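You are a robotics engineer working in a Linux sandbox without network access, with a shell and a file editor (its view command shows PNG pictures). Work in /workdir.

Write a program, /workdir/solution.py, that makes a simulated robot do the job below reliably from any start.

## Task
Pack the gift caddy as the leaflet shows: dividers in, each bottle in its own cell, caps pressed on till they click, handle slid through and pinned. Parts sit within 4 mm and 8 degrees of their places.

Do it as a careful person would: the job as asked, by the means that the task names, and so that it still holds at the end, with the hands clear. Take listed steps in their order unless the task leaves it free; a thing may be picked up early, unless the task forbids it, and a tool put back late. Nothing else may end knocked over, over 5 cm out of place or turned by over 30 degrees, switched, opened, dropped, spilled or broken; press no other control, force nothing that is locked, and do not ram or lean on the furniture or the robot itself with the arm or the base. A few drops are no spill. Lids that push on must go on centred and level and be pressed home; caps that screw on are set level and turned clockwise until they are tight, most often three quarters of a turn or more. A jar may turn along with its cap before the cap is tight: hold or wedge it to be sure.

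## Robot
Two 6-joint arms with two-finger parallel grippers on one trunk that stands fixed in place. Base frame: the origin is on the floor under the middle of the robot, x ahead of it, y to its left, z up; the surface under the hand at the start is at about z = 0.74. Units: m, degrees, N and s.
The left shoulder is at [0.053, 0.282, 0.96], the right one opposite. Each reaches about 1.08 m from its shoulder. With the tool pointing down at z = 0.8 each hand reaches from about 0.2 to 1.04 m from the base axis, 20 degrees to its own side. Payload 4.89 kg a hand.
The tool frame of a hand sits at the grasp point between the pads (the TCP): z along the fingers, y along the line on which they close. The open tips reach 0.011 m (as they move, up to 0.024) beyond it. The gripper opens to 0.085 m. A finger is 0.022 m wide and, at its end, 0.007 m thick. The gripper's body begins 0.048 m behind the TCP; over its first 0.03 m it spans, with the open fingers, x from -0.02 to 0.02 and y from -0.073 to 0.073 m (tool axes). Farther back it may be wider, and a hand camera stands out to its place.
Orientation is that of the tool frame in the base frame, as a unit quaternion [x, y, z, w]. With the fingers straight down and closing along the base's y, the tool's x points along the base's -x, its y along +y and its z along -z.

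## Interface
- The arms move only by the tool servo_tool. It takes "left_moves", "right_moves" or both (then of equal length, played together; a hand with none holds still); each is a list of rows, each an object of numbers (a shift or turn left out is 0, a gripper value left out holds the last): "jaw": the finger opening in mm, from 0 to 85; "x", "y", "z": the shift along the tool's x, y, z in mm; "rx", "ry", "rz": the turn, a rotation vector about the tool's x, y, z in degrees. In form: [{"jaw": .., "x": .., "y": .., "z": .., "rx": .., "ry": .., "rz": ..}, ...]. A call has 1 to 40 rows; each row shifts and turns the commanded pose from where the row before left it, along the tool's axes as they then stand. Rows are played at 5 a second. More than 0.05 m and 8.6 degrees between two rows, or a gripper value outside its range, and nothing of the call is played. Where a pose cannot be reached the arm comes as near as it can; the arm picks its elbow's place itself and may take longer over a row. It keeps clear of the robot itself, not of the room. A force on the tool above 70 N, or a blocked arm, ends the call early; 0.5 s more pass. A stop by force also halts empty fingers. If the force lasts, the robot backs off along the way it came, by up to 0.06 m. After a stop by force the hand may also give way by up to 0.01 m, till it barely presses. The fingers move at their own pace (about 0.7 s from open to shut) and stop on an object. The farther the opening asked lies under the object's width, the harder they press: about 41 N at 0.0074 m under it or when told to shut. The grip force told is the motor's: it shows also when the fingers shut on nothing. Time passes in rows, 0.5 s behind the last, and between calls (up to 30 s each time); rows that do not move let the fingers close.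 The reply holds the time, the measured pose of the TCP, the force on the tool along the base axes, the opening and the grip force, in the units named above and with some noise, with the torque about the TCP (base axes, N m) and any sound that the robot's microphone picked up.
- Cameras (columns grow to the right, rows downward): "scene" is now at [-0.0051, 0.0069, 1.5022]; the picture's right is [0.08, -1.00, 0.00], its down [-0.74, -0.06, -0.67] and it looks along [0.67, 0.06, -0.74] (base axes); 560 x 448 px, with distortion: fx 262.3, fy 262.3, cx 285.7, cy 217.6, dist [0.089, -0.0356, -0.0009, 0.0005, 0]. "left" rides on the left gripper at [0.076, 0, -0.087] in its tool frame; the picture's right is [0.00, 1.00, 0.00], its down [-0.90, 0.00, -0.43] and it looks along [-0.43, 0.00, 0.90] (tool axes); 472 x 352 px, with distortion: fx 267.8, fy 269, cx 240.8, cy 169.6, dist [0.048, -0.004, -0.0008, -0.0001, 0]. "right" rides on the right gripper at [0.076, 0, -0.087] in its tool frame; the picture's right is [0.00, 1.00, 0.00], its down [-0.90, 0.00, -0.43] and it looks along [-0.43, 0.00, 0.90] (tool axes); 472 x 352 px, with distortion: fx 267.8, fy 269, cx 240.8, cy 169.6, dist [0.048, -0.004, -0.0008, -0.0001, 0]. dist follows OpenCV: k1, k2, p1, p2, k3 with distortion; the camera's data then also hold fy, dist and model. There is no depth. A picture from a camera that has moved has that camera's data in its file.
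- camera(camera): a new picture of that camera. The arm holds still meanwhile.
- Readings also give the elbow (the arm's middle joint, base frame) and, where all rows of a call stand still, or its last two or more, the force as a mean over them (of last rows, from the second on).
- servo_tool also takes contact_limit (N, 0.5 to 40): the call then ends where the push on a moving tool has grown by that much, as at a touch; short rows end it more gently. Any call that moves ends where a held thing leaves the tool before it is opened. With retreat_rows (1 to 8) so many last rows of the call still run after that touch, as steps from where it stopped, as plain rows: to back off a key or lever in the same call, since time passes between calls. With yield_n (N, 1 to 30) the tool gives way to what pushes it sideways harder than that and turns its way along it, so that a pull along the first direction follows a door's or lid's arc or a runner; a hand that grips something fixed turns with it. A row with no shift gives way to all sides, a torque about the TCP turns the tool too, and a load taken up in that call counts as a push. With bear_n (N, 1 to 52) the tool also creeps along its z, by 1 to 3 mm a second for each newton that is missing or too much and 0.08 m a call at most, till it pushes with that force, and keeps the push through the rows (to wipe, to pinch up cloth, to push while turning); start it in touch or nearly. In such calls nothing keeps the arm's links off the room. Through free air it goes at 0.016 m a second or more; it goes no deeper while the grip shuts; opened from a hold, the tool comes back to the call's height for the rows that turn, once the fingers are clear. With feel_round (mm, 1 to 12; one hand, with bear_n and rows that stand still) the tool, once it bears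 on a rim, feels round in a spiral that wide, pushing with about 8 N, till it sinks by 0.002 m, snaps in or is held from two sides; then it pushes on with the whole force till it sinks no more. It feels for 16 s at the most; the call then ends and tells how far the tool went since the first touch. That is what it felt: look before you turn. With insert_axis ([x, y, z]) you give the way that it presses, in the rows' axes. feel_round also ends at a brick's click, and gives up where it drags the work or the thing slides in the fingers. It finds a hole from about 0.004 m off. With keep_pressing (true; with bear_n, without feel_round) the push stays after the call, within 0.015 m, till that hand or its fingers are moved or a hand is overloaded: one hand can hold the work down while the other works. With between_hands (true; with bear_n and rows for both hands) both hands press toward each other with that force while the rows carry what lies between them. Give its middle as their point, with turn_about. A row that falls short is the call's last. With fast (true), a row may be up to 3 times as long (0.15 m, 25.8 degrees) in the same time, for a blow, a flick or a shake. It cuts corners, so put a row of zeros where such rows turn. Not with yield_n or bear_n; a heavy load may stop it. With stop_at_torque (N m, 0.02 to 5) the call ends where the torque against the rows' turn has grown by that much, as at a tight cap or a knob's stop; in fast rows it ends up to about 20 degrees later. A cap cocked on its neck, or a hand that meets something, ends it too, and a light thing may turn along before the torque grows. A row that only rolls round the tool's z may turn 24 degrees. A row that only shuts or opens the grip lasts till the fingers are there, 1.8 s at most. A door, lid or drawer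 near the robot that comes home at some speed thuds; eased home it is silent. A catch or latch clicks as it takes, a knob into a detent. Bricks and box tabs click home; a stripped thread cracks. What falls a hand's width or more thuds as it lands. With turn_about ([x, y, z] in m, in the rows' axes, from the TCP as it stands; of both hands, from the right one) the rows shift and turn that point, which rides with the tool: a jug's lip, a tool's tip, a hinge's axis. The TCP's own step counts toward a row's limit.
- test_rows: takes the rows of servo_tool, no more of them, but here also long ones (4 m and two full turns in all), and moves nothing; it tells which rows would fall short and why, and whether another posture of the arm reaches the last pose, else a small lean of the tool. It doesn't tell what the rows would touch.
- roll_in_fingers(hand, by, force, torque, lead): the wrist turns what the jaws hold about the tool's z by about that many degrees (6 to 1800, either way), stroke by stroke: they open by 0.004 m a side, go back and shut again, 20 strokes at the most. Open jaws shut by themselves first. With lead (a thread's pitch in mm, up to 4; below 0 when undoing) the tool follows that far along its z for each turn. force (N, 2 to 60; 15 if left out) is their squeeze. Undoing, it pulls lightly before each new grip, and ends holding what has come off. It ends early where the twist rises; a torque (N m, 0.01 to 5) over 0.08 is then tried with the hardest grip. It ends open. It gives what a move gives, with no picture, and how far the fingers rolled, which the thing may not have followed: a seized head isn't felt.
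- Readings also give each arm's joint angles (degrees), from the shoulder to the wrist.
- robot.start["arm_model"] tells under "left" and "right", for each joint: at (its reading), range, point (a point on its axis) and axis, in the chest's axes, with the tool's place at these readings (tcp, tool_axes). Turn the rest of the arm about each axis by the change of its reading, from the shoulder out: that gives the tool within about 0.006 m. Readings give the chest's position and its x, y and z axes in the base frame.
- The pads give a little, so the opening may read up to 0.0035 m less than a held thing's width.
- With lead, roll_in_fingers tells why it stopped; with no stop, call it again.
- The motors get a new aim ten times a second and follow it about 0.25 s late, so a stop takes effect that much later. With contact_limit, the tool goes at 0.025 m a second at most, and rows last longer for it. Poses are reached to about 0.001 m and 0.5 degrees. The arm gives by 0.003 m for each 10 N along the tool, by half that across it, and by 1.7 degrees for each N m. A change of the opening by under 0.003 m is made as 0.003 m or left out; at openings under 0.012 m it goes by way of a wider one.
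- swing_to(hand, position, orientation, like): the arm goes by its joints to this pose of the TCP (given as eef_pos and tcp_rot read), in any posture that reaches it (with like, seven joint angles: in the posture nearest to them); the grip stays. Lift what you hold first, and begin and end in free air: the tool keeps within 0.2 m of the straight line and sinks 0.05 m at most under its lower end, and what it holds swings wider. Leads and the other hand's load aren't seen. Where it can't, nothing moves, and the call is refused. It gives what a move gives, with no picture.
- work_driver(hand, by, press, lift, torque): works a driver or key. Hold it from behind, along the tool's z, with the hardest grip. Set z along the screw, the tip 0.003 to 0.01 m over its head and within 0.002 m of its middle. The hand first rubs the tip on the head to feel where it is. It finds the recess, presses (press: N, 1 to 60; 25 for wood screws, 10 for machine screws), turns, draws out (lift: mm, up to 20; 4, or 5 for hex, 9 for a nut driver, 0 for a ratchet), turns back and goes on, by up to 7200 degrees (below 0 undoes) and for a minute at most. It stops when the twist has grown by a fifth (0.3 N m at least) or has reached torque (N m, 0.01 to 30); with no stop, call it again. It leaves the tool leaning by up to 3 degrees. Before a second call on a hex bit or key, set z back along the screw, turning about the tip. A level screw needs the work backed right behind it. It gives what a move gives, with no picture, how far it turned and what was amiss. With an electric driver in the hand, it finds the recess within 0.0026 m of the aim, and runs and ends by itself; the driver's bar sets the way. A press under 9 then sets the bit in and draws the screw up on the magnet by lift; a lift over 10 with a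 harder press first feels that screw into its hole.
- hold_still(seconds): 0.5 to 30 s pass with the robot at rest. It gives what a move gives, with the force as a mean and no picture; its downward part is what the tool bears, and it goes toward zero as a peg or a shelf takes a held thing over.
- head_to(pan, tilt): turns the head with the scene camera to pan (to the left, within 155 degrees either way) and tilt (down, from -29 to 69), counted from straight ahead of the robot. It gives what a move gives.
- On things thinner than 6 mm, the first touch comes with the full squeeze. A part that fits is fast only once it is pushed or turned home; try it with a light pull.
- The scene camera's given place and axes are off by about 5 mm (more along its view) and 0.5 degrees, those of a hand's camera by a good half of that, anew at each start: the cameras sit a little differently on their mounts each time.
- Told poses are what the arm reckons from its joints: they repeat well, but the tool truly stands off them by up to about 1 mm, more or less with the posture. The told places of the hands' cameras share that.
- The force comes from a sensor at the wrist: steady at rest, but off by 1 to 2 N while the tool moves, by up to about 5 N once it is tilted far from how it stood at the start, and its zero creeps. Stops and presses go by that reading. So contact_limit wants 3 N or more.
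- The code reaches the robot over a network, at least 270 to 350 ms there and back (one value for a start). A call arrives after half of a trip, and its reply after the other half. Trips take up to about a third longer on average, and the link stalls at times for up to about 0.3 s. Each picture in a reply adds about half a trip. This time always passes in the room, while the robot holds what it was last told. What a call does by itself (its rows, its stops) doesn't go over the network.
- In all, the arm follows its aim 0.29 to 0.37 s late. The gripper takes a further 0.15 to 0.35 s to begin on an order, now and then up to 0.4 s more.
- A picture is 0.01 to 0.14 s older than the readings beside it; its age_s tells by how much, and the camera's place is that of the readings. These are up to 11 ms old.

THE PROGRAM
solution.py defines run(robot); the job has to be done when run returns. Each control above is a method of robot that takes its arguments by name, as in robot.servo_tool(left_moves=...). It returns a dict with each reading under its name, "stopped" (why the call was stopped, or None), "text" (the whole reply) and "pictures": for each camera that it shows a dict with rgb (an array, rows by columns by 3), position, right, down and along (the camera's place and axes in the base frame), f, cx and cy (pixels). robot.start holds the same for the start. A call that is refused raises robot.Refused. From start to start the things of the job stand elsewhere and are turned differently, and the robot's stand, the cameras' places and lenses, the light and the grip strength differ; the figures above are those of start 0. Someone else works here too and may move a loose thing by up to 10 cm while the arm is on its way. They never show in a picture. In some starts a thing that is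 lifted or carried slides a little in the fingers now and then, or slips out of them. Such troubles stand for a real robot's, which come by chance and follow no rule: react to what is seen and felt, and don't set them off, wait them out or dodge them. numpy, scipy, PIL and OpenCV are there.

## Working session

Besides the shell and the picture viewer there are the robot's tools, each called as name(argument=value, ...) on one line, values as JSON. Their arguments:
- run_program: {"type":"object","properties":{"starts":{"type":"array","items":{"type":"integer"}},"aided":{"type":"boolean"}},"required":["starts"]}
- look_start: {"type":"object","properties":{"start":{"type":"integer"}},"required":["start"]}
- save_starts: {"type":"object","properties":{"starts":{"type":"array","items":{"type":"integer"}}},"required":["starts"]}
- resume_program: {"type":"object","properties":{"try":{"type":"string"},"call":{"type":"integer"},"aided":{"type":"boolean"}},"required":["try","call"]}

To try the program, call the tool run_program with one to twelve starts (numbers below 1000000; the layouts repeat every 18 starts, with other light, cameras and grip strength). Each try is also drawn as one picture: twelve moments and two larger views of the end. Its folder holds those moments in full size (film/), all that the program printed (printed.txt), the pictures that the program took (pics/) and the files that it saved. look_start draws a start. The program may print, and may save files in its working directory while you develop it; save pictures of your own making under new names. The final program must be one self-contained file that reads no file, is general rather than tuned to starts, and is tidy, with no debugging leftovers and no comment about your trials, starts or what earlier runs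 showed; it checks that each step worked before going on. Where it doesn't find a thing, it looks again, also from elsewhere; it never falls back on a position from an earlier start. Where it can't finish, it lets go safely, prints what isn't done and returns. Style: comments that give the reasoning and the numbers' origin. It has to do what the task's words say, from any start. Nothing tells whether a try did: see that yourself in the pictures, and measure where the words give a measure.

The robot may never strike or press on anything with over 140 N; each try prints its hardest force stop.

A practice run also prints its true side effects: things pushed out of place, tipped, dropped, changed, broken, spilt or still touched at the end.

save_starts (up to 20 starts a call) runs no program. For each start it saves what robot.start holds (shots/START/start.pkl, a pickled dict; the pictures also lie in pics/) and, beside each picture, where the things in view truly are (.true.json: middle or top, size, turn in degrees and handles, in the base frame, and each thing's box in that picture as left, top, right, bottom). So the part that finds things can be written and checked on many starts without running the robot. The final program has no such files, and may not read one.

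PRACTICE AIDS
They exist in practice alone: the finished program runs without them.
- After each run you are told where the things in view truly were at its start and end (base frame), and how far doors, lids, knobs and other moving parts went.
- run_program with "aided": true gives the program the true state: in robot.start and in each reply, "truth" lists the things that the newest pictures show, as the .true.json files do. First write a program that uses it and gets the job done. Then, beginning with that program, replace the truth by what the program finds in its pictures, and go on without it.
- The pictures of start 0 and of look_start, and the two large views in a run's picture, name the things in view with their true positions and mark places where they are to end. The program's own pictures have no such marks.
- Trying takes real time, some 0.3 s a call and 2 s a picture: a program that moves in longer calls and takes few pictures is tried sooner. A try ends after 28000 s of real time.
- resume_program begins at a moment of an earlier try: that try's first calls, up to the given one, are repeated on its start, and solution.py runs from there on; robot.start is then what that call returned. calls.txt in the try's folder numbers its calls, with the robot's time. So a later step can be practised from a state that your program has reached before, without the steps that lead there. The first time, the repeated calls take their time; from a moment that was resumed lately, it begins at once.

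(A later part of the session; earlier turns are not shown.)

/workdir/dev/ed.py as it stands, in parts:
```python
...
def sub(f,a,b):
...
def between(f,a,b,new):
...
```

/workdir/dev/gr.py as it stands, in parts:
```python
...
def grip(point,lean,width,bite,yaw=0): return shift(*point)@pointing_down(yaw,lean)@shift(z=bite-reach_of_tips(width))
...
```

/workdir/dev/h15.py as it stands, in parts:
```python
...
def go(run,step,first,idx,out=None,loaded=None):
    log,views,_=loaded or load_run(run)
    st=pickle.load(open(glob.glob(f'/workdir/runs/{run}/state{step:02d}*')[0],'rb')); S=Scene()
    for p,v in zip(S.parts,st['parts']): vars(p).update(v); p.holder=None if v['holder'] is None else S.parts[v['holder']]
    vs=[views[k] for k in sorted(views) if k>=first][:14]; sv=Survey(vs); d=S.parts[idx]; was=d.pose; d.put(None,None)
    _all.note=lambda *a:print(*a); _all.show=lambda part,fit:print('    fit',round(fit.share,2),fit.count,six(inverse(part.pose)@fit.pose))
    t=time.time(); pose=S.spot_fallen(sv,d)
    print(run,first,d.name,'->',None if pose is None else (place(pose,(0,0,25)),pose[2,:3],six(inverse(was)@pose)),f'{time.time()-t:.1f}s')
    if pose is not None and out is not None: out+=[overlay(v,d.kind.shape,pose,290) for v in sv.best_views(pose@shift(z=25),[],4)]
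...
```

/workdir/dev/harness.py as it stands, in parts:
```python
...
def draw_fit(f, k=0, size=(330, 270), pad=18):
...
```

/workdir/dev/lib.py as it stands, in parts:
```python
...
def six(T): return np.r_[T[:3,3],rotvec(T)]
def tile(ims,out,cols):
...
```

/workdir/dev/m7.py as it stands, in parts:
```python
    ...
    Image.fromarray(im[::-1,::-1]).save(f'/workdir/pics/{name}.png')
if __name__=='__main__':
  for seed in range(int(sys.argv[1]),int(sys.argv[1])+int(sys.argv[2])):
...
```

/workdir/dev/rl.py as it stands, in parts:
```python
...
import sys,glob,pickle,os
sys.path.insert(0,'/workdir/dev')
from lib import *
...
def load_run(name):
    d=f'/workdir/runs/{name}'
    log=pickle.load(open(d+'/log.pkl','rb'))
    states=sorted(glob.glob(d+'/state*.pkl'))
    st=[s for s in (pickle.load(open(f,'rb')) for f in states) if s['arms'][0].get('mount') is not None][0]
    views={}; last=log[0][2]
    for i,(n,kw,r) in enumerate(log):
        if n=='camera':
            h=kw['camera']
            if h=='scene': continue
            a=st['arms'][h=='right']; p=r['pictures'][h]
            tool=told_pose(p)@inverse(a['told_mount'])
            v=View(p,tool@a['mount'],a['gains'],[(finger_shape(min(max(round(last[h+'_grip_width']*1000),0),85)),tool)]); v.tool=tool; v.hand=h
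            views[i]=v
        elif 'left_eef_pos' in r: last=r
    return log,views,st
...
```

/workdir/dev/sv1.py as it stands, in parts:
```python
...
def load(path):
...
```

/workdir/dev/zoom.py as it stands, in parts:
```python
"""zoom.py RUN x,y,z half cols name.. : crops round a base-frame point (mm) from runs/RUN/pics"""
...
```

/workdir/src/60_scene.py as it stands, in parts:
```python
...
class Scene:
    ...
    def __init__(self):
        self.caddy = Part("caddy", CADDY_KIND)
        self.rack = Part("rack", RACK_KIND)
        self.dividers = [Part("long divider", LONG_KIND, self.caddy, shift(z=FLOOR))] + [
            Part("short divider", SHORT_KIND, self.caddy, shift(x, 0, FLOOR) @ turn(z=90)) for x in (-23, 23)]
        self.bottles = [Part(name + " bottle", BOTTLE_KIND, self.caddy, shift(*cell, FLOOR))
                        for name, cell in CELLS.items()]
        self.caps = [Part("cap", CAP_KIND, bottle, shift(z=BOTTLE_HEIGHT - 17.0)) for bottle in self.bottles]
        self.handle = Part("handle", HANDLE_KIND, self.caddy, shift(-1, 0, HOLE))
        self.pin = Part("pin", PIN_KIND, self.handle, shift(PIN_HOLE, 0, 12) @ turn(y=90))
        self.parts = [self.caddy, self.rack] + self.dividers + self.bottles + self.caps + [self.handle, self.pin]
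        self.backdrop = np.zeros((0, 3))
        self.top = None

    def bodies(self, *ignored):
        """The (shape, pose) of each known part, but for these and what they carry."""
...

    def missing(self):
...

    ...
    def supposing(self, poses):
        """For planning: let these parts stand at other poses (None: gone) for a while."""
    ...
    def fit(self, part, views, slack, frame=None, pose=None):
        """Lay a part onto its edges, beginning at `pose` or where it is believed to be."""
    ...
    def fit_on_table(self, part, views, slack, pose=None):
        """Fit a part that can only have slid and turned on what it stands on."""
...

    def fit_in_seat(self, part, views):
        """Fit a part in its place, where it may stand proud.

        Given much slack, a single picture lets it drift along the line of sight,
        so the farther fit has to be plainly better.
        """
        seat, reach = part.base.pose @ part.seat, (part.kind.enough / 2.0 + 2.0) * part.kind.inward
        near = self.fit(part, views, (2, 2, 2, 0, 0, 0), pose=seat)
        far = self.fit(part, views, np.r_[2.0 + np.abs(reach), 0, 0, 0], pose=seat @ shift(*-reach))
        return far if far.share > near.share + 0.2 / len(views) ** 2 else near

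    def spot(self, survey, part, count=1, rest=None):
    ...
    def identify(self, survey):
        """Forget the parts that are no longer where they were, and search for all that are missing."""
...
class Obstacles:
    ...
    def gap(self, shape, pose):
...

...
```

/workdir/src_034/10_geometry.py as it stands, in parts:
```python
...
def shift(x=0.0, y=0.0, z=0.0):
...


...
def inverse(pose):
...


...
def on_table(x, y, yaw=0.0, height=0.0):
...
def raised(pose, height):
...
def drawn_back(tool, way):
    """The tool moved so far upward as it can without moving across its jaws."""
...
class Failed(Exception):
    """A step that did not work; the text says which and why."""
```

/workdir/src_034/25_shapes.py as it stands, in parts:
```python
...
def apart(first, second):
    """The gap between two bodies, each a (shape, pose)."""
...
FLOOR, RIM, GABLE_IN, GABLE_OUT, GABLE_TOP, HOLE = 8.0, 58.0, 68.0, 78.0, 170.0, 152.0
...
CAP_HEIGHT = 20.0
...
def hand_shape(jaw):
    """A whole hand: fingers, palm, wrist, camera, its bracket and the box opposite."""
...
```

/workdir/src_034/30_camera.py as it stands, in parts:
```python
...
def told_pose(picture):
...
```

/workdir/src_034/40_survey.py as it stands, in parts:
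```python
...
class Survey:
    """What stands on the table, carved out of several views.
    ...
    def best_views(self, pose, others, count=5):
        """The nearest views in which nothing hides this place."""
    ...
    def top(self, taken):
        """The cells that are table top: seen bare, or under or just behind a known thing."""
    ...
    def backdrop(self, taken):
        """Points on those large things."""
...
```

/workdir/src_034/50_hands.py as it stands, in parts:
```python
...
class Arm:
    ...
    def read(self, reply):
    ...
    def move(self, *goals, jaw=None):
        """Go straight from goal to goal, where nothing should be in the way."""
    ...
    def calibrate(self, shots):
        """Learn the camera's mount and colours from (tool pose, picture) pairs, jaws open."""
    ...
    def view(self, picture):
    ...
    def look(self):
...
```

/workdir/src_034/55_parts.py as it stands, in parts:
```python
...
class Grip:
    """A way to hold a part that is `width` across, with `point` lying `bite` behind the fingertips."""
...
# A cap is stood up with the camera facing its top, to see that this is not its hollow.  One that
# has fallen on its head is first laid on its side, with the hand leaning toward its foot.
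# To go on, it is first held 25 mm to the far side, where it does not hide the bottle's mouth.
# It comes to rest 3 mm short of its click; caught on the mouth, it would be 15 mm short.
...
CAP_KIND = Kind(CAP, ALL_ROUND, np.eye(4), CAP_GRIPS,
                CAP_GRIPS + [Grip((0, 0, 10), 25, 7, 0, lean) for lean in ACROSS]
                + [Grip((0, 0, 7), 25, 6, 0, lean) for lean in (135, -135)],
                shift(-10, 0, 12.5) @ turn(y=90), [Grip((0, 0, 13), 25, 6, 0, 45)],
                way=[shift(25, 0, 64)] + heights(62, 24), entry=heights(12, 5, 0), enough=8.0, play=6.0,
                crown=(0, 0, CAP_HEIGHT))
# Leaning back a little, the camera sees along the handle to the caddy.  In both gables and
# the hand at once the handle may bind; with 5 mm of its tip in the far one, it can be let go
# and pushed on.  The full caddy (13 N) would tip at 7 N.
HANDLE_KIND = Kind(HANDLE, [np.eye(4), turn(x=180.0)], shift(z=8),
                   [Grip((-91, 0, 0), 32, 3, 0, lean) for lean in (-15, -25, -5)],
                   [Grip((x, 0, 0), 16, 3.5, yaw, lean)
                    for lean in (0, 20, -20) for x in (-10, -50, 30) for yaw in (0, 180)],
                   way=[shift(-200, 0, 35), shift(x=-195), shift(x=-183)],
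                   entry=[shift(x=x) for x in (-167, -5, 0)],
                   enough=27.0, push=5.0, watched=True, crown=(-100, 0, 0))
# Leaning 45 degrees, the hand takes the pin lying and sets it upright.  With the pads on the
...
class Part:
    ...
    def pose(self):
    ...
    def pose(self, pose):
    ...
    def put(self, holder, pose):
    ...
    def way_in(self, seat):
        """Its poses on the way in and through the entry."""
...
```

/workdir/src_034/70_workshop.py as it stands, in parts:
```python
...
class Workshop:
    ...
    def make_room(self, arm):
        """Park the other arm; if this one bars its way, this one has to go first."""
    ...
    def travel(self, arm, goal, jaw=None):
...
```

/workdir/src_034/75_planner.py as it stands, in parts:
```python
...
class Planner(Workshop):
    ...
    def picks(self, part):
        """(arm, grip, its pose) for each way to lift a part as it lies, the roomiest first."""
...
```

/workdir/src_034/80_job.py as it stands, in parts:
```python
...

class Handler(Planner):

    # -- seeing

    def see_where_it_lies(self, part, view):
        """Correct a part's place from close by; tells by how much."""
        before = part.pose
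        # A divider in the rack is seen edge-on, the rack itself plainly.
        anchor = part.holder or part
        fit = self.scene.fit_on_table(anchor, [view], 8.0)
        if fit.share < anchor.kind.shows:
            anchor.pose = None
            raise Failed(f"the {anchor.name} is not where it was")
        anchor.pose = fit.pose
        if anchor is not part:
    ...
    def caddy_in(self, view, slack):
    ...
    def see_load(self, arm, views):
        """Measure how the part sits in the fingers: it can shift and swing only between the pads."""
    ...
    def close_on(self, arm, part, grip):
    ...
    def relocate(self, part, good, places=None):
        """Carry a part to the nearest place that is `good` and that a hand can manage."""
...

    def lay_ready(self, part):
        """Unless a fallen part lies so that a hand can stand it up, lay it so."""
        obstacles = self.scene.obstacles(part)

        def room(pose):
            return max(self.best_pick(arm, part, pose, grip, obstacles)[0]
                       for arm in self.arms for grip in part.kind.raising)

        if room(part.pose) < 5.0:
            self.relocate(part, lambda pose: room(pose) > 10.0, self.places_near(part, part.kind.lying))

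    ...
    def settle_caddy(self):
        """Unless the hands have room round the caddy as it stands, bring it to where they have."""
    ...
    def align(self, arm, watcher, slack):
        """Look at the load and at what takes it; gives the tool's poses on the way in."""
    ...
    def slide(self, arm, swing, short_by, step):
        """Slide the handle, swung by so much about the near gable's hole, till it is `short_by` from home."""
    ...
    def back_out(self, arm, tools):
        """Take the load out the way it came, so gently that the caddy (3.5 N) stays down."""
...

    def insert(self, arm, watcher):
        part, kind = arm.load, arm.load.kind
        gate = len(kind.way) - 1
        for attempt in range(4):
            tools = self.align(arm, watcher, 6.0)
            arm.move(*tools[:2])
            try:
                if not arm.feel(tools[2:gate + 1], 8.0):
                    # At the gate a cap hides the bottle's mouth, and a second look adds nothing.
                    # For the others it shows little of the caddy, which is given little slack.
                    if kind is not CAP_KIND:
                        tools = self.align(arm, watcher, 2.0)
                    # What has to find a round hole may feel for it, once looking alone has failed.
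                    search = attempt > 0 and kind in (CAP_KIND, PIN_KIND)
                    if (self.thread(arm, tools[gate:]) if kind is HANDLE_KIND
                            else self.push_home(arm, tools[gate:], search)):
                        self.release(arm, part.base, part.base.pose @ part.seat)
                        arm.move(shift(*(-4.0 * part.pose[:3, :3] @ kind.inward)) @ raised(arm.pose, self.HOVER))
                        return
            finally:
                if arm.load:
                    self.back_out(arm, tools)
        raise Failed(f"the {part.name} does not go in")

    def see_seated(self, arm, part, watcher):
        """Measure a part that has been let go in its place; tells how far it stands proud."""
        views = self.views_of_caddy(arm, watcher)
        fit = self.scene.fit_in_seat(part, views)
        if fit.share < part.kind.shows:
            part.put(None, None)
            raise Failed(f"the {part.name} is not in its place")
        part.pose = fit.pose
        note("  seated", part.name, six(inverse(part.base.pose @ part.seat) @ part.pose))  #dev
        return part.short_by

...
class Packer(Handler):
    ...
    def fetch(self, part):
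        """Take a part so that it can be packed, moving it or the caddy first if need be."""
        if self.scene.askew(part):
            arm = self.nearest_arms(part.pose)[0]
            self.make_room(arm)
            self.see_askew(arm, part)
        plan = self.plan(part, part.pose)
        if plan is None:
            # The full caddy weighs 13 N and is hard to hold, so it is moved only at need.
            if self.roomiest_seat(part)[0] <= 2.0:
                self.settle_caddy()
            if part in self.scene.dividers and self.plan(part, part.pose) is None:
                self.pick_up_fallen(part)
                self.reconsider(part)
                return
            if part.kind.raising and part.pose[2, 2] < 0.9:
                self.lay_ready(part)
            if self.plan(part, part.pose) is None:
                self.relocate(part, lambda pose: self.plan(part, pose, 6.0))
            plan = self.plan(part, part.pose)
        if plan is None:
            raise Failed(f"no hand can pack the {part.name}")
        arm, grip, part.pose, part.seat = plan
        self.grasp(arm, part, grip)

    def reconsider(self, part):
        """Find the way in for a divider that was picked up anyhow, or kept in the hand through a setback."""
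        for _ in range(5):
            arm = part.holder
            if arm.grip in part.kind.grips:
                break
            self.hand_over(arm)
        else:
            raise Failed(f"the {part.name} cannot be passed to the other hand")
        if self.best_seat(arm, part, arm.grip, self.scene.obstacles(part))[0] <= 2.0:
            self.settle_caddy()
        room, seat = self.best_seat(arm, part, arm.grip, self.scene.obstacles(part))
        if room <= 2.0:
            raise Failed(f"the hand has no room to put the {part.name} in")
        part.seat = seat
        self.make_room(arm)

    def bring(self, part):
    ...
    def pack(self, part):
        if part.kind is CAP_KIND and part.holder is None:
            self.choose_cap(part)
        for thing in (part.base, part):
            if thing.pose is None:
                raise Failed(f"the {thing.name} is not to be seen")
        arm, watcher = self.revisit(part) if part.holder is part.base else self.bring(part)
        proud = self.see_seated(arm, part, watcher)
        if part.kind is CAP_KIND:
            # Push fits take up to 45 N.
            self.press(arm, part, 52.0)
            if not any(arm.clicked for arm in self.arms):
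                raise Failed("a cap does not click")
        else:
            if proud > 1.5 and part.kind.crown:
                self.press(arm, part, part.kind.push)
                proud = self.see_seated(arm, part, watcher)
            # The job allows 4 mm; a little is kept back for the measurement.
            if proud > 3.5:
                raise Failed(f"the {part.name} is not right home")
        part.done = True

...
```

```bash
cd /workdir && cat > dev/rf.py <<'E'
"""load a run of the final build (no log.pkl) from its pics + shots/START/start.pkl"""
import sys,json,os,re
sys.path.insert(0,'/workdir/dev')
from rl import *
def picture(run,name):
    p=json.load(open(f'/workdir/runs/{run}/pics/{name}.json')); p['rgb']=np.array(Image.open(f'/workdir/runs/{run}/pics/{name}.png').convert('RGB')); return p
class Fake: pass
def load_final(run):
    r=Fake(); r.start=pickle.load(open(f"/workdir/shots/{run.split('start')[1]}/start.pkl",'rb')); P=Packer(r)
    names=[os.path.basename(f)[:-5] for f in sorted(glob.glob(f'/workdir/runs/{run}/pics/*t.json'))][:16]
    views=[]
    for a in P.arms:
        pics=[picture(run,n) for n in names if n.endswith(a.name)]
        told=inverse(a.pose)@told_pose(pics[0])
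        a.calibrate([(told_pose(p)@inverse(told),p) for p in pics]); views+=[a.view(p)[1] for p in pics[1:]]
    S=P.scene; s=Survey(views); S.identify(s); S.backdrop=s.backdrop(S.bodies()); S.top=s.top(S.bodies())
    return P
def dump(packer):
    S = packer.scene
    return dict(arms=[{k: v for k, v in vars(a).items() if k in ('told_mount', 'mount', 'gains')} for a in packer.arms],
                parts=[dict(local=p.local, seat=p.seat, done=p.done, tried=p.tried, holder=p.holder and S.parts.index(p.holder)) for p in S.parts], backdrop=S.backdrop, top=S.top)
def restore(packer, d):
    S = packer.scene
    for a, v in zip(packer.arms, d['arms']): vars(a).update(v)
    for p, v in zip(S.parts, d['parts']): vars(p).update(v); p.holder = None if v['holder'] is None else S.parts[v['holder']]
    S.backdrop, S.top = d['backdrop'], d['top']
def packer_at(run,step):
    r=Fake(); r.start=pickle.load(open(f'/workdir/runs/{run}/readings.pkl','rb'))[0][2]; P=Packer(r)
    restore(P,pickle.load(open(glob.glob(f'/workdir/runs/{run}/state{step:02d}*')[0],'rb'))); return P
def view_of(P,run,name,jaw=85):
    a=P.arms[name.endswith('right')]; a.width=jaw; a.pose,v=a.view(picture(run,name)); return v
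if __name__=='__main__':
    # rf.py RUN STEP CALL x,y,yaw pic.. : write a checkpoint with everything before STEP packed
    run,step,call=sys.argv[1],int(sys.argv[2]),int(sys.argv[3]); P=load_final(run); S=P.scene
    print('missing',[p.name for p in S.missing()],[ (a.gains,six(inverse(a.told_mount)@a.mount)) for a in P.arms])
    S.caddy.pose=on_table(*map(float,sys.argv[4].split(',')))
    for p in [p for p in S.parts if p.base][:step-3]: p.put(p.base,p.base.pose@p.seat); p.done=p.tried=True
    f=S.fit_on_table(S.caddy,[view_of(P,run,n) for n in sys.argv[5:]],4.0); S.caddy.pose=f.pose; print(six(f.pose),f.share)
    pickle.dump(dump(P),open(f'/workdir/runs/{run}/state{step:02d}_call{call}.pkl','wb'))
    pickle.dump([('start',{},{k:v for k,v in P.robot.start.items() if k!='pictures'})],open(f'/workdir/runs/{run}/readings.pkl','wb'))
E
sed -n 322,329p runs/034_start124/calls.txt | tr '\n' ';'; (python3 dev/rf.py 034_start124 18 325 654,92,-105 398_left 399_right 402_left 403_right 406_right 409_right &
python3 dev/rf.py 034_start121 17 361 609,150,-120 502_left 503_right 505_left 506_right 508_left 509_right; wait)
cat > dev/h20.py <<'E'
from rf import *
run='034_start124'; P=packer_at(run,18); S=P.scene; L=P.arms[0]; C=S.caddy.pose.copy(); ims=[]
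S.handle.holder,S.handle.local=L,inverse(HANDLE_KIND.grips[0].pose)
for n in ('381_left','382_right','385_left'):
    v=view_of(P,run,n,32 if 'left' in n else 85)
    for sl in ((6,6,2,.4,.4,4),(2,2,.67,.4,.4,1.33),(1.5,1.5,1.5,.3,.3,.3),(1,1,1,.3,.3,.3)):
        f=S.fit(S.caddy,[v],sl); print(n,sl,'%.2f'%f.share,f.count,six(inverse(C)@f.pose))
        if sl[0] in(6,1.5): ims.append(draw_fit(f,size=(450,350)))
tile(ims,'/workdir/pics/a.png',2)
E
cd dev && python3 h20.py
```

```text
322 761.9 s servo_tool;323 763.5 s servo_tool;324 765.0 s servo_tool;325 767.2 s servo_tool;326 771.4 s servo_tool;327 775.7 s servo_tool;328 776.0 s camera;329 777.8 s servo_tool;missing [] [(array([0.51, 0.56, 0.63]), array([ 2.13,  0.99,  0.82, -0.16, -0.03, -0.31])), (array([1.29, 1.28, 1.23]), array([ 1.95, -1.91,  2.31, -0.64,  0.32,  0.17]))]
[ 653.24   91.45  740.     -0.     -0.   -104.86] 0.817966903073286
missing [] [(array([1.01, 1.06, 1.07]), array([ 1.89,  0.91,  6.38, -0.16,  0.2 , -0.28])), (array([1.03, 1.02, 1.01]), array([-2.21, -2.12, -3.49,  0.02,  0.51, -0.03]))]
[ 608.94  150.65  740.     -0.     -0.   -119.98] 0.8856739590684545
381_left (6, 6, 2, 0.4, 0.4, 4) 0.81 79 [-3.83  4.26 -1.1  -0.12 -0.11  2.66]
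381_left (2, 2, 0.67, 0.4, 0.4, 1.33) 0.62 114 [-1.85  0.18 -0.22 -0.43  0.08 -0.12]
381_left (1.5, 1.5, 1.5, 0.3, 0.3, 0.3) 0.67 120 [-0.81  0.35 -1.76 -0.21  0.01  0.06]
381_left (1, 1, 1, 0.3, 0.3, 0.3) 0.62 103 [-0.63  0.29 -1.34 -0.25 -0.09 -0.02]
382_right (6, 6, 2, 0.4, 0.4, 4) 0.94 436 [ 0.18  1.46 -0.37  0.15 -0.05 -0.13]
382_right (2, 2, 0.67, 0.4, 0.4, 1.33) 0.94 438 [ 0.15  1.4  -0.33  0.13 -0.04 -0.12]
382_right (1.5, 1.5, 1.5, 0.3, 0.3, 0.3) 0.94 437 [ 0.12  1.35 -0.33  0.11 -0.02 -0.09]
382_right (1, 1, 1, 0.3, 0.3, 0.3) 0.94 439 [ 0.09  1.27 -0.3   0.08 -0.01 -0.08]
385_left (6, 6, 2, 0.4, 0.4, 4) 0.94 34 [ 0.25  3.02 -1.8   0.33 -0.04  1.37]
385_left (2, 2, 0.67, 0.4, 0.4, 1.33) 0.78 32 [-1.12  3.03 -0.34  0.22 -0.06  1.09]
385_left (1.5, 1.5, 1.5, 0.3, 0.3, 0.3) 0.58 33 [-0.32  0.75 -1.3   0.01 -0.05  0.07]
385_left (1, 1, 1, 0.3, 0.3, 0.3) 0.57 33 [-0.44  0.54 -1.03 -0.04 -0.12 -0.01]
```

View /workdir/pics/a.png

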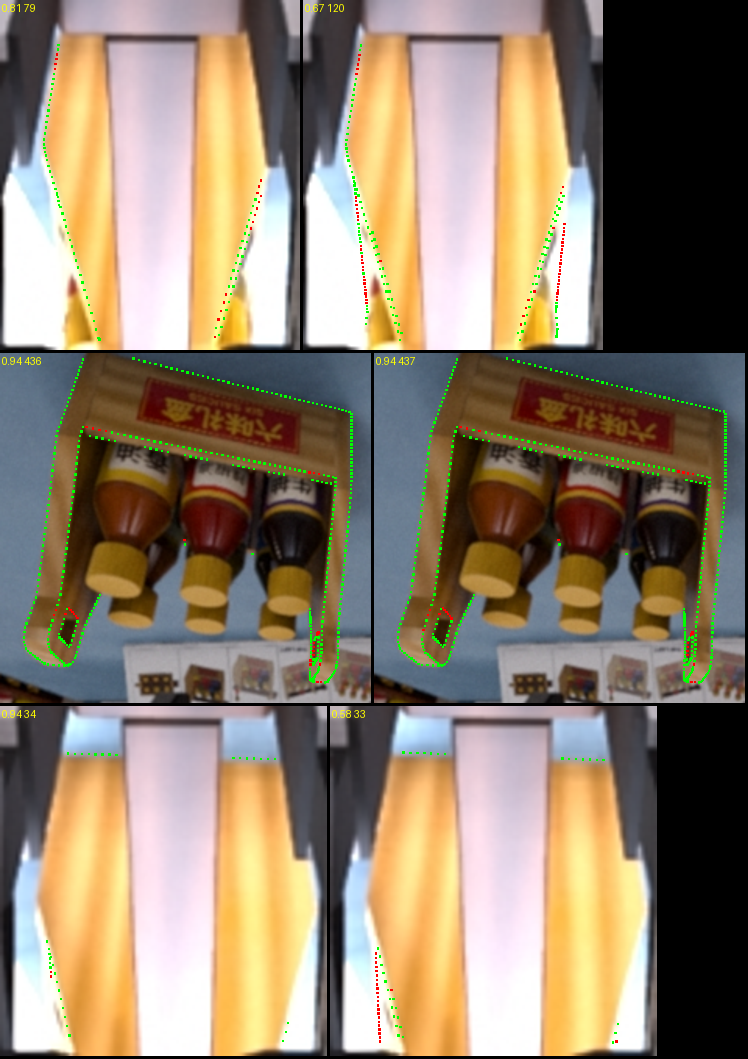

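```bash
cd /workdir && cat > dev/h21.py <<'E'
from rf import *
import collections
runs=sorted(os.path.basename(d) for d in glob.glob('/workdir/runs/03[23]_start*'))[int(sys.argv[1])::2]
out=[]
for run in runs:
    log,views,_=load_run(run); txt=open(f'/workdir/runs/{run}/log.txt').read()
    for step in (2,3,4,18,19):
        seg=txt.split(f'=== step {step}\n')[1].split('=== step')[0].split('TROUBLE')[0]
        calls=[int(m[1]) for m in re.finditer(r'\[(\d+) \d+s\] +fit\d+ caddy ',seg)]
        pairs=[(a,b) for a,b in zip(calls,calls[1:]) if b==a+1 and views[a].hand!=views[b].hand][:2]
        if not pairs or pairs[0][0]!=calls[0]: continue
        P=packer_at(run,step); S=P.scene; part=[p for p in S.parts if p.base][step-2 if step<5 else step-3]; C=S.caddy.pose.copy()
        res={}
        for mode in 'old','new':
            S.caddy.pose=C; r=[]
            for k,(a,b) in enumerate(pairs):
                arm=P.arms[views[a].hand=='right']; arm.pose=views[a].tool; part.holder,part.local=arm,inverse(part.kind.grips[0].pose)
                if len(views[b].hands)==1: views[b].hands.append((hand_shape(part.kind.grips[0].width),arm.pose))
                if mode=='old':
                    s=(6.,2.)[k]; f=S.fit(S.caddy,[views[a]],(s,s,s/3,.4,.4,s/1.5))
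                    if f.count>70 and f.share>.55: S.caddy.pose=f.pose
                    w=S.fit(S.caddy,[views[b]],(6,6,2,.4,.4,4)); moved=0
                else:
                    w=S.fit(S.caddy,[views[b]],(6,6,2,.4,.4,4)); moved=np.greater(gap(w.pose,S.caddy.pose),(3,.8)).any()
                    if moved: S.caddy.pose=w.pose
                    f=S.fit(S.caddy,[views[a]],(1.5,1.5,1.5,.3,.3,.3))
                    if f.count>70 and f.share>.55: S.caddy.pose=f.pose
                r.append(np.r_[f.share,f.count,moved,six(inverse(w.pose)@S.caddy.pose)])
            res[mode]=(r,S.caddy.pose)
        out.append((run,step,res))
pickle.dump(out,open(f'/tmp/h21_{sys.argv[1]}.pkl','wb'))
E
cd dev && python3 -c "import lib" && (python3 h21.py 0 & sleep 3; python3 h21.py 1; wait) && python3 - <<'E'
from lib import *
out=sum((pickle.load(open(f'/tmp/h21_{k}.pkl','rb')) for k in (0,1)),[])
for steps,pt in (((2,),(0,0,58)),((3,4),(0,0,58)),((18,),(-73,0,152)),((19,),(84,0,160))):
    rows=[o for o in out if o[1] in steps]
    for mode in 'old','new':
        a=np.array([o[2][mode][0][-1] for o in rows]); print(steps,mode,len(a),'share min %.2f'%a[:,0].min(),'moved',sum(r[2] for o in rows for r in o[2][mode][0]),'vs watcher rms',np.sqrt((a[:,3:]**2).mean(0)),'max',abs(a[:,3:]).max(0))
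    d=np.array([six(inverse(o[2]['old'][1]@shift(*pt))@o[2]['new'][1]@shift(*pt)) for o in rows]); print('    new-old at work point rms',np.sqrt((d**2).mean(0)),'max',abs(d).max(0), [rows[i][0] for i in np.flatnonzero(abs(d[:,:3]).max(1)>1.5)])
E
```

```text
(2,) old 21 share min 0.86 moved 0.0 vs watcher rms [0.82 0.93 0.55 0.21 0.12 0.15] max [1.61 1.84 1.13 0.37 0.25 0.31]
(2,) new 21 share min 0.86 moved 0.0 vs watcher rms [0.82 0.93 0.59 0.21 0.13 0.15] max [1.65 1.83 1.2  0.37 0.24 0.28]
    new-old at work point rms [0.03 0.04 0.12 0.01 0.01 0.04] max [0.13 0.1  0.43 0.04 0.02 0.08] []
(3, 4) old 47 share min 0.85 moved 0.0 vs watcher rms [0.64 0.59 0.69 0.17 0.18 0.17] max [1.42 1.34 1.83 0.41 0.41 0.39]
(3, 4) new 47 share min 0.85 moved 0.0 vs watcher rms [0.62 0.59 0.63 0.17 0.17 0.17] max [1.43 1.34 1.71 0.41 0.41 0.38]
    new-old at work point rms [0.19 0.02 0.25 0.08 0.06 0.11] max [0.62 0.1  0.8  0.21 0.21 0.31] []
(18,) old 23 share min 0.76 moved 0.0 vs watcher rms [1.94 0.94 0.82 0.13 0.18 0.19] max [4.92 1.63 1.44 0.26 0.3  0.46]
(18,) new 23 share min 0.85 moved 0.0 vs watcher rms [0.54 0.92 0.88 0.13 0.19 0.14] max [1.29 1.6  1.71 0.26 0.33 0.32]
    new-old at work point rms [1.9  0.32 0.34 0.06 0.07 0.14] max [5.15 1.27 0.81 0.17 0.19 0.54] ['032_start100', '032_start98', '033_start103', '033_start107', '033_start116', '033_start106']
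(19,) old 19 share min 0.84 moved 0.0 vs watcher rms [1.17 0.93 0.82 0.15 0.24 0.32] max [3.34 1.99 2.22 0.36 0.69 1.29]
(19,) new 19 share min 0.67 moved 0.0 vs watcher rms [0.79 0.91 0.78 0.15 0.19 0.12] max [1.58 2.02 2.12 0.37 0.33 0.37]
    new-old at work point rms [0.45 0.39 0.25 0.03 0.15 0.27] max [1.27 1.62 0.84 0.07 0.66 1.16] ['032_start97']
```

```bash
cd /workdir && cat dev/ed.py; grep -n "#dev" src/80_job.py | cut -c1-150 | head -40; sed -n '/def caddy_in/,/def see_load/p' src/80_job.py
```

```text
import re
def sub(f,a,b):
    p='/workdir/src/'+f; s=open(p).read(); assert s.count(a)==1,(f,a,s.count(a)); open(p,'w').write(s.replace(a,b))
def between(f,a,b,new):
    p='/workdir/src/'+f; s=open(p).read(); i=s.index(a); j=s.index(b,i) if b else len(s); open(p,'w').write(s[:i]+new+s[j:])
81:        note("    hold vs grip", six(arm.hold @ arm.grip.pose))  #dev
91:        note("  grasp", six(inverse(tool) @ arm.pose), "w", round(arm.width, 1), arm.force)  #dev
125:        note("  down", six(inverse(pose) @ arm.load.pose), arm.force)  #dev
141:                note("relocate", part.name, goal[:2, 3], round(heading(goal)), arm.name)  #dev
167:                note("drag", arm.name, 2 * way[:2, 3])  #dev
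183:        note("pick up", arm.name, part.kind.spare.index(grip))  #dev
189:        note("hand over", giver.name, grip in part.kind.grips)  #dev
218:                note("set aside", part.name, goal[:2, 3], round(heading(goal)), arm.name)  #dev
262:        note("  off", six(inverse(part.base.pose @ part.seat) @ part.pose))  #dev
280:            note("  end", six(inverse(part.base.pose @ part.seat) @ part.pose), arm.force)  #dev
294:                note("  felt", moved)  #dev
309:            note("  end", six(inverse(seat) @ part.pose), arm.force)  #dev
371:        note("  seated", part.name, six(inverse(part.base.pose @ part.seat) @ part.pose))  #dev
392:            note("  press", round((arm.pose - at(0))[:3, 3] @ inward, 1), arm.force, arm.clicked)  #dev
527:                note("TROUBLE", trouble)  #dev
528:                dev_look(self)  #dev
541:            checkpoint(packer)  #dev
    def caddy_in(self, view, slack):
        # Height and tilt are left a little free: they take up the arm's own errors.
        fit = self.scene.fit(self.scene.caddy, [view], (slack, slack, slack / 3, 0.4, 0.4, slack / 1.5))
        return fit if fit.share > 0.55 else None

    def views_of_caddy(self, arm, watcher, slack=6.0):
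        """A picture from each hand; the caddy in both ties the second to the first."""
        caddy, views = self.scene.caddy, [arm.look()]
        fit = self.caddy_in(views[0], slack)
        if fit is None:
            raise Failed("the caddy is not where it was")
        # A mere glimpse shows that it is still there, but gets its heading wrong by half a degree.
        if fit.count > 70:
            caddy.pose = fit.pose
        if watcher:
            view = watcher.look()
            view.hands.append((hand_shape(arm.jaw), arm.pose))
            fit = self.caddy_in(view, 6.0)
            if fit is not None:
                view.pose = caddy.pose @ inverse(fit.pose) @ view.pose
                views.append(view)
        return views

    def see_load(self, arm, views):
```

```bash
cd /workdir/dev && python3 - <<'E'
from ed import *
J='80_job.py'
sub(J,"class Handler(Planner):\n\n","""class Handler(Planner):

    # Slacks for fitting the caddy: for the arms' own errors alone, and for a push as well.
    UNMOVED = (1.5, 1.5, 1.5, 0.3, 0.3, 0.3)
    PUSHED = (6.0, 6.0, 2.0, 0.4, 0.4, 4.0)

""")
between(J,"    def caddy_in(","    def see_load(",'''    def caddy_in(self, view, slack):
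        fit = self.scene.fit(self.scene.caddy, [view], slack)
        return fit if fit.share > 0.55 else None

    def views_of_caddy(self, arm, watcher, slack):
        """A picture from each hand; the caddy in both ties the second to the first."""
        caddy, own, whole = self.scene.caddy, arm.look(), None
        if watcher:
            side = watcher.look()
            side.hands.append((hand_shape(arm.jaw), arm.pose))
            whole = self.caddy_in(side, self.PUSHED)
        # The working hand may see just a few edges, along which a fit can slide.  So it is the
        # watcher that tells whether the caddy has moved, by more than the two arms ever differ.
        if whole and np.greater(gap(whole.pose, caddy.pose), (3.0, 0.8)).any():
            caddy.pose = whole.pose
        fit = self.caddy_in(own, self.UNMOVED if whole else slack)
        if not (fit or whole):
            raise Failed("the caddy is not where it was")
        # A mere glimpse shows that it is still there, but gets its heading wrong by half a degree.
        if fit and fit.count > 70:
            caddy.pose = fit.pose
        if not whole:
            return [own]
        side.pose = caddy.pose @ inverse(whole.pose) @ side.pose
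        return [own, side]

''')
sub(J,"self.align(arm, watcher, 6.0)","self.align(arm, watcher, self.PUSHED)")
sub(J,"self.align(arm, watcher, 2.0)","self.align(arm, watcher, self.UNMOVED)")
sub(J,"views = self.views_of_caddy(arm, watcher)\n","views = self.views_of_caddy(arm, watcher, self.PUSHED)\n")
sub(J,"    def insert(self, arm, watcher):",'''    def draw_out(self, arm, part):
        """Take the handle back out of the near gable."""
        arm.move(drawn_back(part.pose @ arm.grip.pose, self.HOVER), jaw=arm.grip.width + self.OPENING)
        self.close_on(arm, part, arm.grip)
        self.slide(arm, (0, 0), 167.0, 5.0)
        self.back_out(arm, [pose @ inverse(arm.hold) for pose in part.way_in(part.seat)])

    def insert(self, arm, watcher):''')
sub(J,"        part.seat = seat\n        self.make_room(arm)\n        self.travel(arm, raised(","        part.seat, arm.grip = seat, grip\n        self.make_room(arm)\n        self.travel(arm, raised(")
sub(J,"""        proud = self.see_seated(arm, part, watcher)
        if part.kind is CAP_KIND:
""","""        proud = self.see_seated(arm, part, watcher)
        if part.kind is HANDLE_KIND and proud > part.kind.enough + 3.0:
            # It hangs in one gable only, and a push would not find the other's hole.
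            self.draw_out(arm, part)
            self.insert(arm, watcher)
            proud = self.see_seated(arm, part, watcher)
        if part.kind is CAP_KIND:
""")
sub(J,"    def lay_ready(self, part):",'''    def clear_round(self, part):
        """If one loose neighbour keeps the fingers from a part, carry that away."""
        for other in self.scene.bottles + self.scene.caps + [self.scene.handle, self.scene.pin]:
            loose = other is not part and other.holder is None and other.pose is not None
            # The open fingers reach 73 mm to each side.
            if loose and apart(part.body, other.body) < 80.0:
                with self.scene.supposing({other: None}):
                    freed = self.picks(part)
                if freed and self.picks(other):
                    self.relocate(other, lambda pose: apart(part.body, (other.kind.shape, pose)) > 80.0)
                    return

    def lay_ready(self, part):''')
sub(J,"""                self.settle_caddy()
            if part in self.scene.dividers and""","""                self.settle_caddy()
            if not self.picks(part):
                self.clear_round(part)
            if part in self.scene.dividers and""")
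P='55_parts.py'
sub(P,"""                + [Grip((0, 0, 7), 25, 6, 0, lean) for lean in (135, -135)],""","""                + [Grip((0, 0, 7), 25, 6, 0, lean) for lean in (135, -135)]
                + [Grip((0, 0, 10), CAP_HEIGHT, 7, roll=roll) for roll in (90, -90)],""")
sub(P,"# has fallen on its head is first laid on its side, with the hand leaning toward its foot.\n","# has fallen on its head is first laid on its side, with the hand leaning toward its foot; one\n# that has rolled against something is taken by its ends.\n")
sub(P,"with 5 mm of its tip in the far one","with 8 mm of its tip in the far one")
sub(P,"enough=27.0","enough=24.0")
sub('60_scene.py',"""        return far if far.share > near.share + 0.2 / len(views) ** 2 else near
""","""        if part is self.handle:
            # Short of the far gable it hangs askew in the near one, whose hole allows 7 degrees.
            hanging = [self.fit(part, views, (12, 1, 1, 0, 7, 5), seat @ shift(x=-GABLE_IN), seat @ shift(x=-short))
                       for short in range(35, 160, 20)]
            far = max([far] + hanging, key=lambda fit: fit.share + 0.1 * (fit is far))
        return far if far.share > near.share + 0.2 / len(views) ** 2 else near
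""")
E
cat > h22.py <<'E'
from rf import *
run='034_start124'; P=packer_at(run,18); S=P.scene; L,R=P.arms; ims=[]
def looks(a,b,jaw):
    va,vb=view_of(P,run,a,jaw),view_of(P,run,b); L.look=lambda:va; R.look=lambda:vb
C=S.caddy.pose.copy(); H=S.handle.pose
S.handle.holder,S.handle.local=L,inverse(HANDLE_KIND.grips[0].pose)
for a,b,sl in (('381_left','382_right',P.PUSHED),('385_left','386_right',P.UNMOVED)):
    looks(a,b,32); v=P.views_of_caddy(L,R,sl); print(len(v),six(inverse(C)@S.caddy.pose))
for a,b in (('393_left','394_right'),('468_left','469_right'),('542_left','543_right')):
    S.handle.put(S.caddy,S.caddy.pose@S.handle.seat); looks(a,b,40); t=time.time(); v=P.views_of_caddy(L,R,P.PUSHED); f=S.fit_in_seat(S.handle,v)
    print('%.2f'%f.share,f.count,six(inverse(S.caddy.pose@S.handle.seat)@f.pose),time.time()-t); ims+=[draw_fit(f,size=(400,250),vi=k) for k in (0,1)]
vs=[view_of(P,run,os.path.basename(f)[:-5]) for f in sorted(glob.glob(f'/workdir/runs/{run}/pics/*t.json')) if 398<=int(os.path.basename(f)[:3])<=418]
S.handle.put(None,None); S.handle.tried=True; S.identify(Survey(vs)); print(S.missing(), S.handle.holder is S.caddy, six(inverse(S.caddy.pose@S.handle.seat)@S.handle.pose))
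tile(ims,'/workdir/pics/a.png',4)
# regression: seated handles of logged runs
for run in sorted(os.path.basename(d) for d in glob.glob('/workdir/runs/03[23]_start*')):
    log,views,_=load_run(run); seg=open(f'/workdir/runs/{run}/log.txt').read().split('=== step 18\n')[1].split('=== step')[0]
    for m in re.finditer(r'\[(\d+) \d+s\] +seated handle (\[.*\])',seg):
        b=int(m[1]); P=packer_at(run,19); S=P.scene; S.handle.put(S.caddy,S.caddy.pose@S.handle.seat)
        if b-1 not in views: print(run,'no watcher'); continue
        A=P.arms[views[b-1].hand=='right']; B=P.other(A); A.pose=views[b-1].tool; A.width=40; A.look=lambda:views[b-1]; B.look=lambda:views[b]
        f=S.fit_in_seat(S.handle,P.views_of_caddy(A,B,P.PUSHED)); print(run[4:],m[2][:16],'now %.2f'%f.share,six(inverse(S.caddy.pose@S.handle.seat)@f.pose)[:3])
E
python3 h22.py
```

```text
2 [-0.81  0.35 -1.76 -0.21  0.01  0.06]
2 [-0.81  0.35 -1.76 -0.21  0.01  0.06]
0.90 513 [-30.88   1.74  -1.25   0.     1.78   2.1 ] 1.1315760612487793
0.76 431 [-30.88   1.86  -1.51  -0.     1.75   2.12] 1.1407597064971924
0.73 416 [-30.9    1.91  -1.46  -0.     1.8    2.11] 1.0736417770385742
[Part(name='rack', kind=Kind(shape=<_all.Shape object at 0x7fc7c4e92ea0>, twins=[array([[1., 0., 0., 0.],
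       [0., 1., 0., 0.],
       [0., 0., 1., 0.],
       [0., 0., 0., 1.]]), array([[-1., -0.,  0.,  0.],
       [ 0., -1.,  0.,  0.],
       [ 0.,  0.,  1.,  0.],
       [ 0.,  0.,  0.,  1.]])], rest=array([[1., 0., 0., 0.],
       [0., 1., 0., 0.],
       [0., 0., 1., 0.],
       [0., 0., 0., 1.]]), grips=(), spare=(), lying=None, raising=(), way=(), entry=(), beyond=2.5, enough=4.0, play=8.0, push=8.0, watched=False, crown=None, shows=0.6), base=None, seat=None, holder=None, local=None, tried=False, done=False)] True [-31.41   1.45  -0.68   0.     1.3    1.84]
start100 [-0.8 -0.4 -0.4  now 0.92 [-0.84 -0.36 -0.4 ]
start101 [-1.2 -0.4  0.2  now 0.90 [-1.22 -0.42  0.19]
start102 [-0.4 -0.5 -0.1  now 0.91 [-0.4  -0.52 -0.11]
start109 [-0.4  0.1 -0.4  now 0.97 [-0.41  0.09 -0.4 ]
start92 [-0.5  0.3 -0.   now 0.89 [-0.48  0.31 -0.04]
start93 [-0.4 -0.4 -0.6  now 0.92 [-0.44 -0.42 -0.58]
start94 [-0.7  0.4 -0.5  now 0.90 [-0.66  0.46 -0.46]
start95 [-0.6  0.1 -0.1  now 0.92 [-0.6   0.09 -0.12]
start96 [-0.7  0.3 -0.4  now 0.91 [-0.69  0.3  -0.43]
start97 [-0.6  0.3 -0.5  now 0.88 [-0.59  0.3  -0.48]
start98 [-1.7  0.2 -0.5  now 0.90 [-1.66  0.22 -0.48]
start98 [-0.7 -0.2 -0.3  now 0.94 [-0.68 -0.21 -0.32]
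start99 [-0.6 -0.4 -0.4  now 0.92 [-0.64 -0.41 -0.4 ]
start103 [-0.6 -0.3 -0.2  now 0.95 [-0.6  -0.31 -0.2 ]
start104 [-0.2 -0.5 -0.3  now 0.95 [-0.23 -0.5  -0.3 ]
start105 [-0.8  0.3 -0.4  now 0.92 [-0.77  0.28 -0.4 ]
start106 [-0.9  0.1 -0.5  now 0.95 [-0.89  0.08 -0.55]
start107 [-0.4 -0.1 -0.4  now 0.96 [-0.41 -0.08 -0.39]
start108 [-18.3   0.2  -0 now 0.93 [-18.31   0.23  -0.62]
start108 [-0.5  0.1 -0.6  now 0.93 [-0.54  0.11 -0.56]
start110 [-0.3  0.4  0.1  now 0.87 [-0.35  0.37  0.09]
start111 [-1.2  0.3 -0.6  now 0.90 [-1.16  0.31 -0.57]
start113 [-0.9  0.3 -0.5  now 0.86 [-0.9   0.3  -0.54]
start115 [-0.8  0.4 -0.4  now 0.90 [-0.85  0.42 -0.38]
start116 [-1.   0.4 -0.5  now 0.98 [-0.98  0.39 -0.48]
start117 [-0.3 -0.1 -0.4  now 0.88 [-0.34 -0.07 -0.38]
```

View /workdir/pics/a.png

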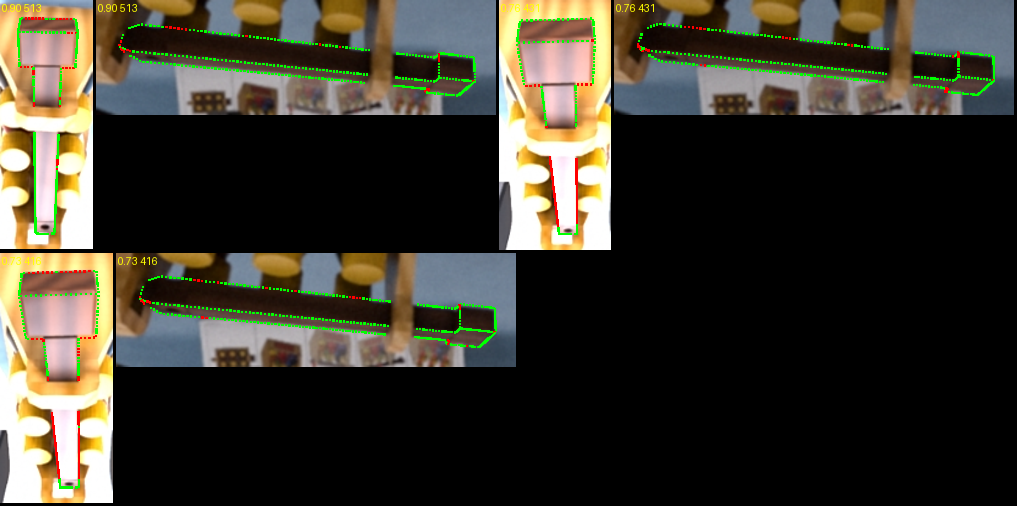

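```bash
cd /workdir/dev && cat > h23.py <<'E'
from rf import *
run='034_start124'; P=packer_at(run,18); S=P.scene; ims=[]
names=[os.path.basename(f)[:-5] for f in sorted(glob.glob(f'/workdir/runs/{run}/pics/*t.json'))]
for lo,hi in ((1,24),(398,418),(421,441),(444,464)):
    vs=[view_of(P,run,n) for n in names if lo<=int(n[:3])<=hi]; s=Survey(vs)
    for part in (S.rack,S.pin,S.caddy):
        bv=s.best_views(part.pose,S.bodies(part)); f=S.fit_on_table(part,bv,4.0)
        print(lo,part.name,'%.2f'%f.share,f.count,['%.2f'%S.fit_on_table(part,[v],1.0).share for v in bv])
        if part is S.rack and lo==398: ims+=[draw_fit(f,size=(300,260),vi=k) for k in range(len(f.outlines))]
    if lo==398: ims.append(Image.fromarray(np.uint8(255*s.solid[9.0][::-1,::-1])).convert('RGB'))
tile(ims,'/workdir/pics/a.png',3)
for d in sorted(glob.glob('/workdir/runs/03[234]_start*')+glob.glob('/workdir/runs/027_start*')):
    r=[]
    for h in 'left','right':
        fs=sorted(glob.glob(d+f'/pics/*{h}.png'))[1:8]; r.append(np.mean([(np.array(Image.open(f).convert('RGB')).min(2)>=250).mean() for f in fs]))
    if max(r)>.02: print(os.path.basename(d),np.round(r,2),end='; ')
E
python3 h23.py
```

```text
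1 rack 0.75 597 ['0.91', '0.72', '0.71', '0.75', '0.75']
1 pin 0.82 931 ['0.89', '0.82', '0.97', '0.84', '0.83']
1 caddy 0.02 33 ['0.04', '0.00', '0.00', '0.00', '0.00']
398 rack 0.59 474 ['0.47', '0.56', '0.52', '0.77', '0.61']
398 pin 0.79 894 ['0.92', '0.82', '0.98', '0.79', '0.80']
398 caddy 0.79 1579 ['0.79', '0.71', '0.90', '0.88', '0.88']
421 rack 0.64 548 ['0.38', '0.75', '0.62', '0.63', '0.73']
421 pin 0.83 975 ['0.82', '0.80', '0.99', '0.82', '0.82']
421 caddy 0.79 1546 ['0.79', '0.91', '0.84', '0.80', '0.88']
444 rack 0.49 371 ['0.66', '0.65', '0.61', '0.32', '0.41']
444 pin 0.81 940 ['0.82', '0.87', '0.78', '0.96', '0.82']
444 caddy 0.81 1438 ['0.72', '0.81', '0.83', '0.87', '0.91']
034_start124 [0.38 0.  ]; 
```

View /workdir/pics/a.png

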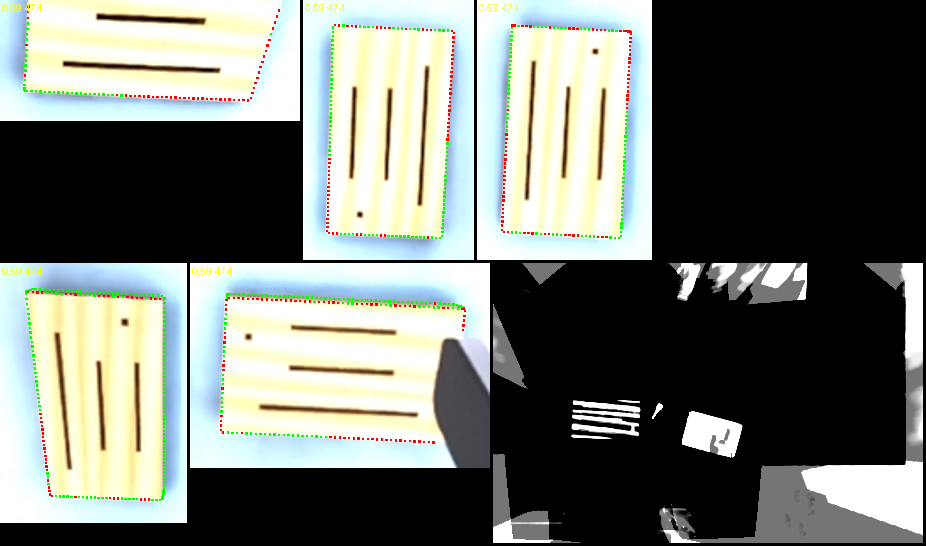

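```bash
cd /workdir; cmp solution.py final_034.py && echo "solution = final_034"; diff -r src src_034 | grep -c '^[<>]'
cd dev && cat > h24.py <<'E'
from rf import *
run='034_start124'; P=packer_at(run,18); S=P.scene; ims=[]
names=[os.path.basename(f)[:-5] for f in sorted(glob.glob(f'/workdir/runs/{run}/pics/*t.json'))]
vs=[view_of(P,run,n) for n in names if 1<=int(n[:3])<=24]
for v in vs[::2]: ims.append(Image.fromarray(v.rgb).resize((300,224)))
s=Survey(vs); ims.append(Image.fromarray(np.uint8(255*s.solid[9.0][::-1,::-1])).convert('RGB').resize((300,224)))
tile(ims,'/workdir/pics/a.png',4)
print(len(S.backdrop), len(packer_at('034_start121',17).scene.backdrop))
g=[]
for d in sorted(glob.glob('/workdir/runs/0*_start*/state02*')):
    g+=[(round(float(a['gains'].mean()),2),d.split('/')[-2]) for a in pickle.load(open(d,'rb'))['arms']]
print(len(g),sorted(g)[:8],sorted(g)[-4:])
E
python3 h24.py
```

```text
solution = final_034
86
1047 4394
228 [(0.72, '019_start51'), (0.81, '022_start74'), (0.82, '011_start12'), (0.85, '014_start22'), (0.85, '015_start41'), (0.85, '018_start39'), (0.87, '019_start51'), (0.87, '019_start61')] [(1.3, '022_start76'), (1.31, '011_start6'), (1.34, '019_start55'), (1.35, '032_start96')]
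```

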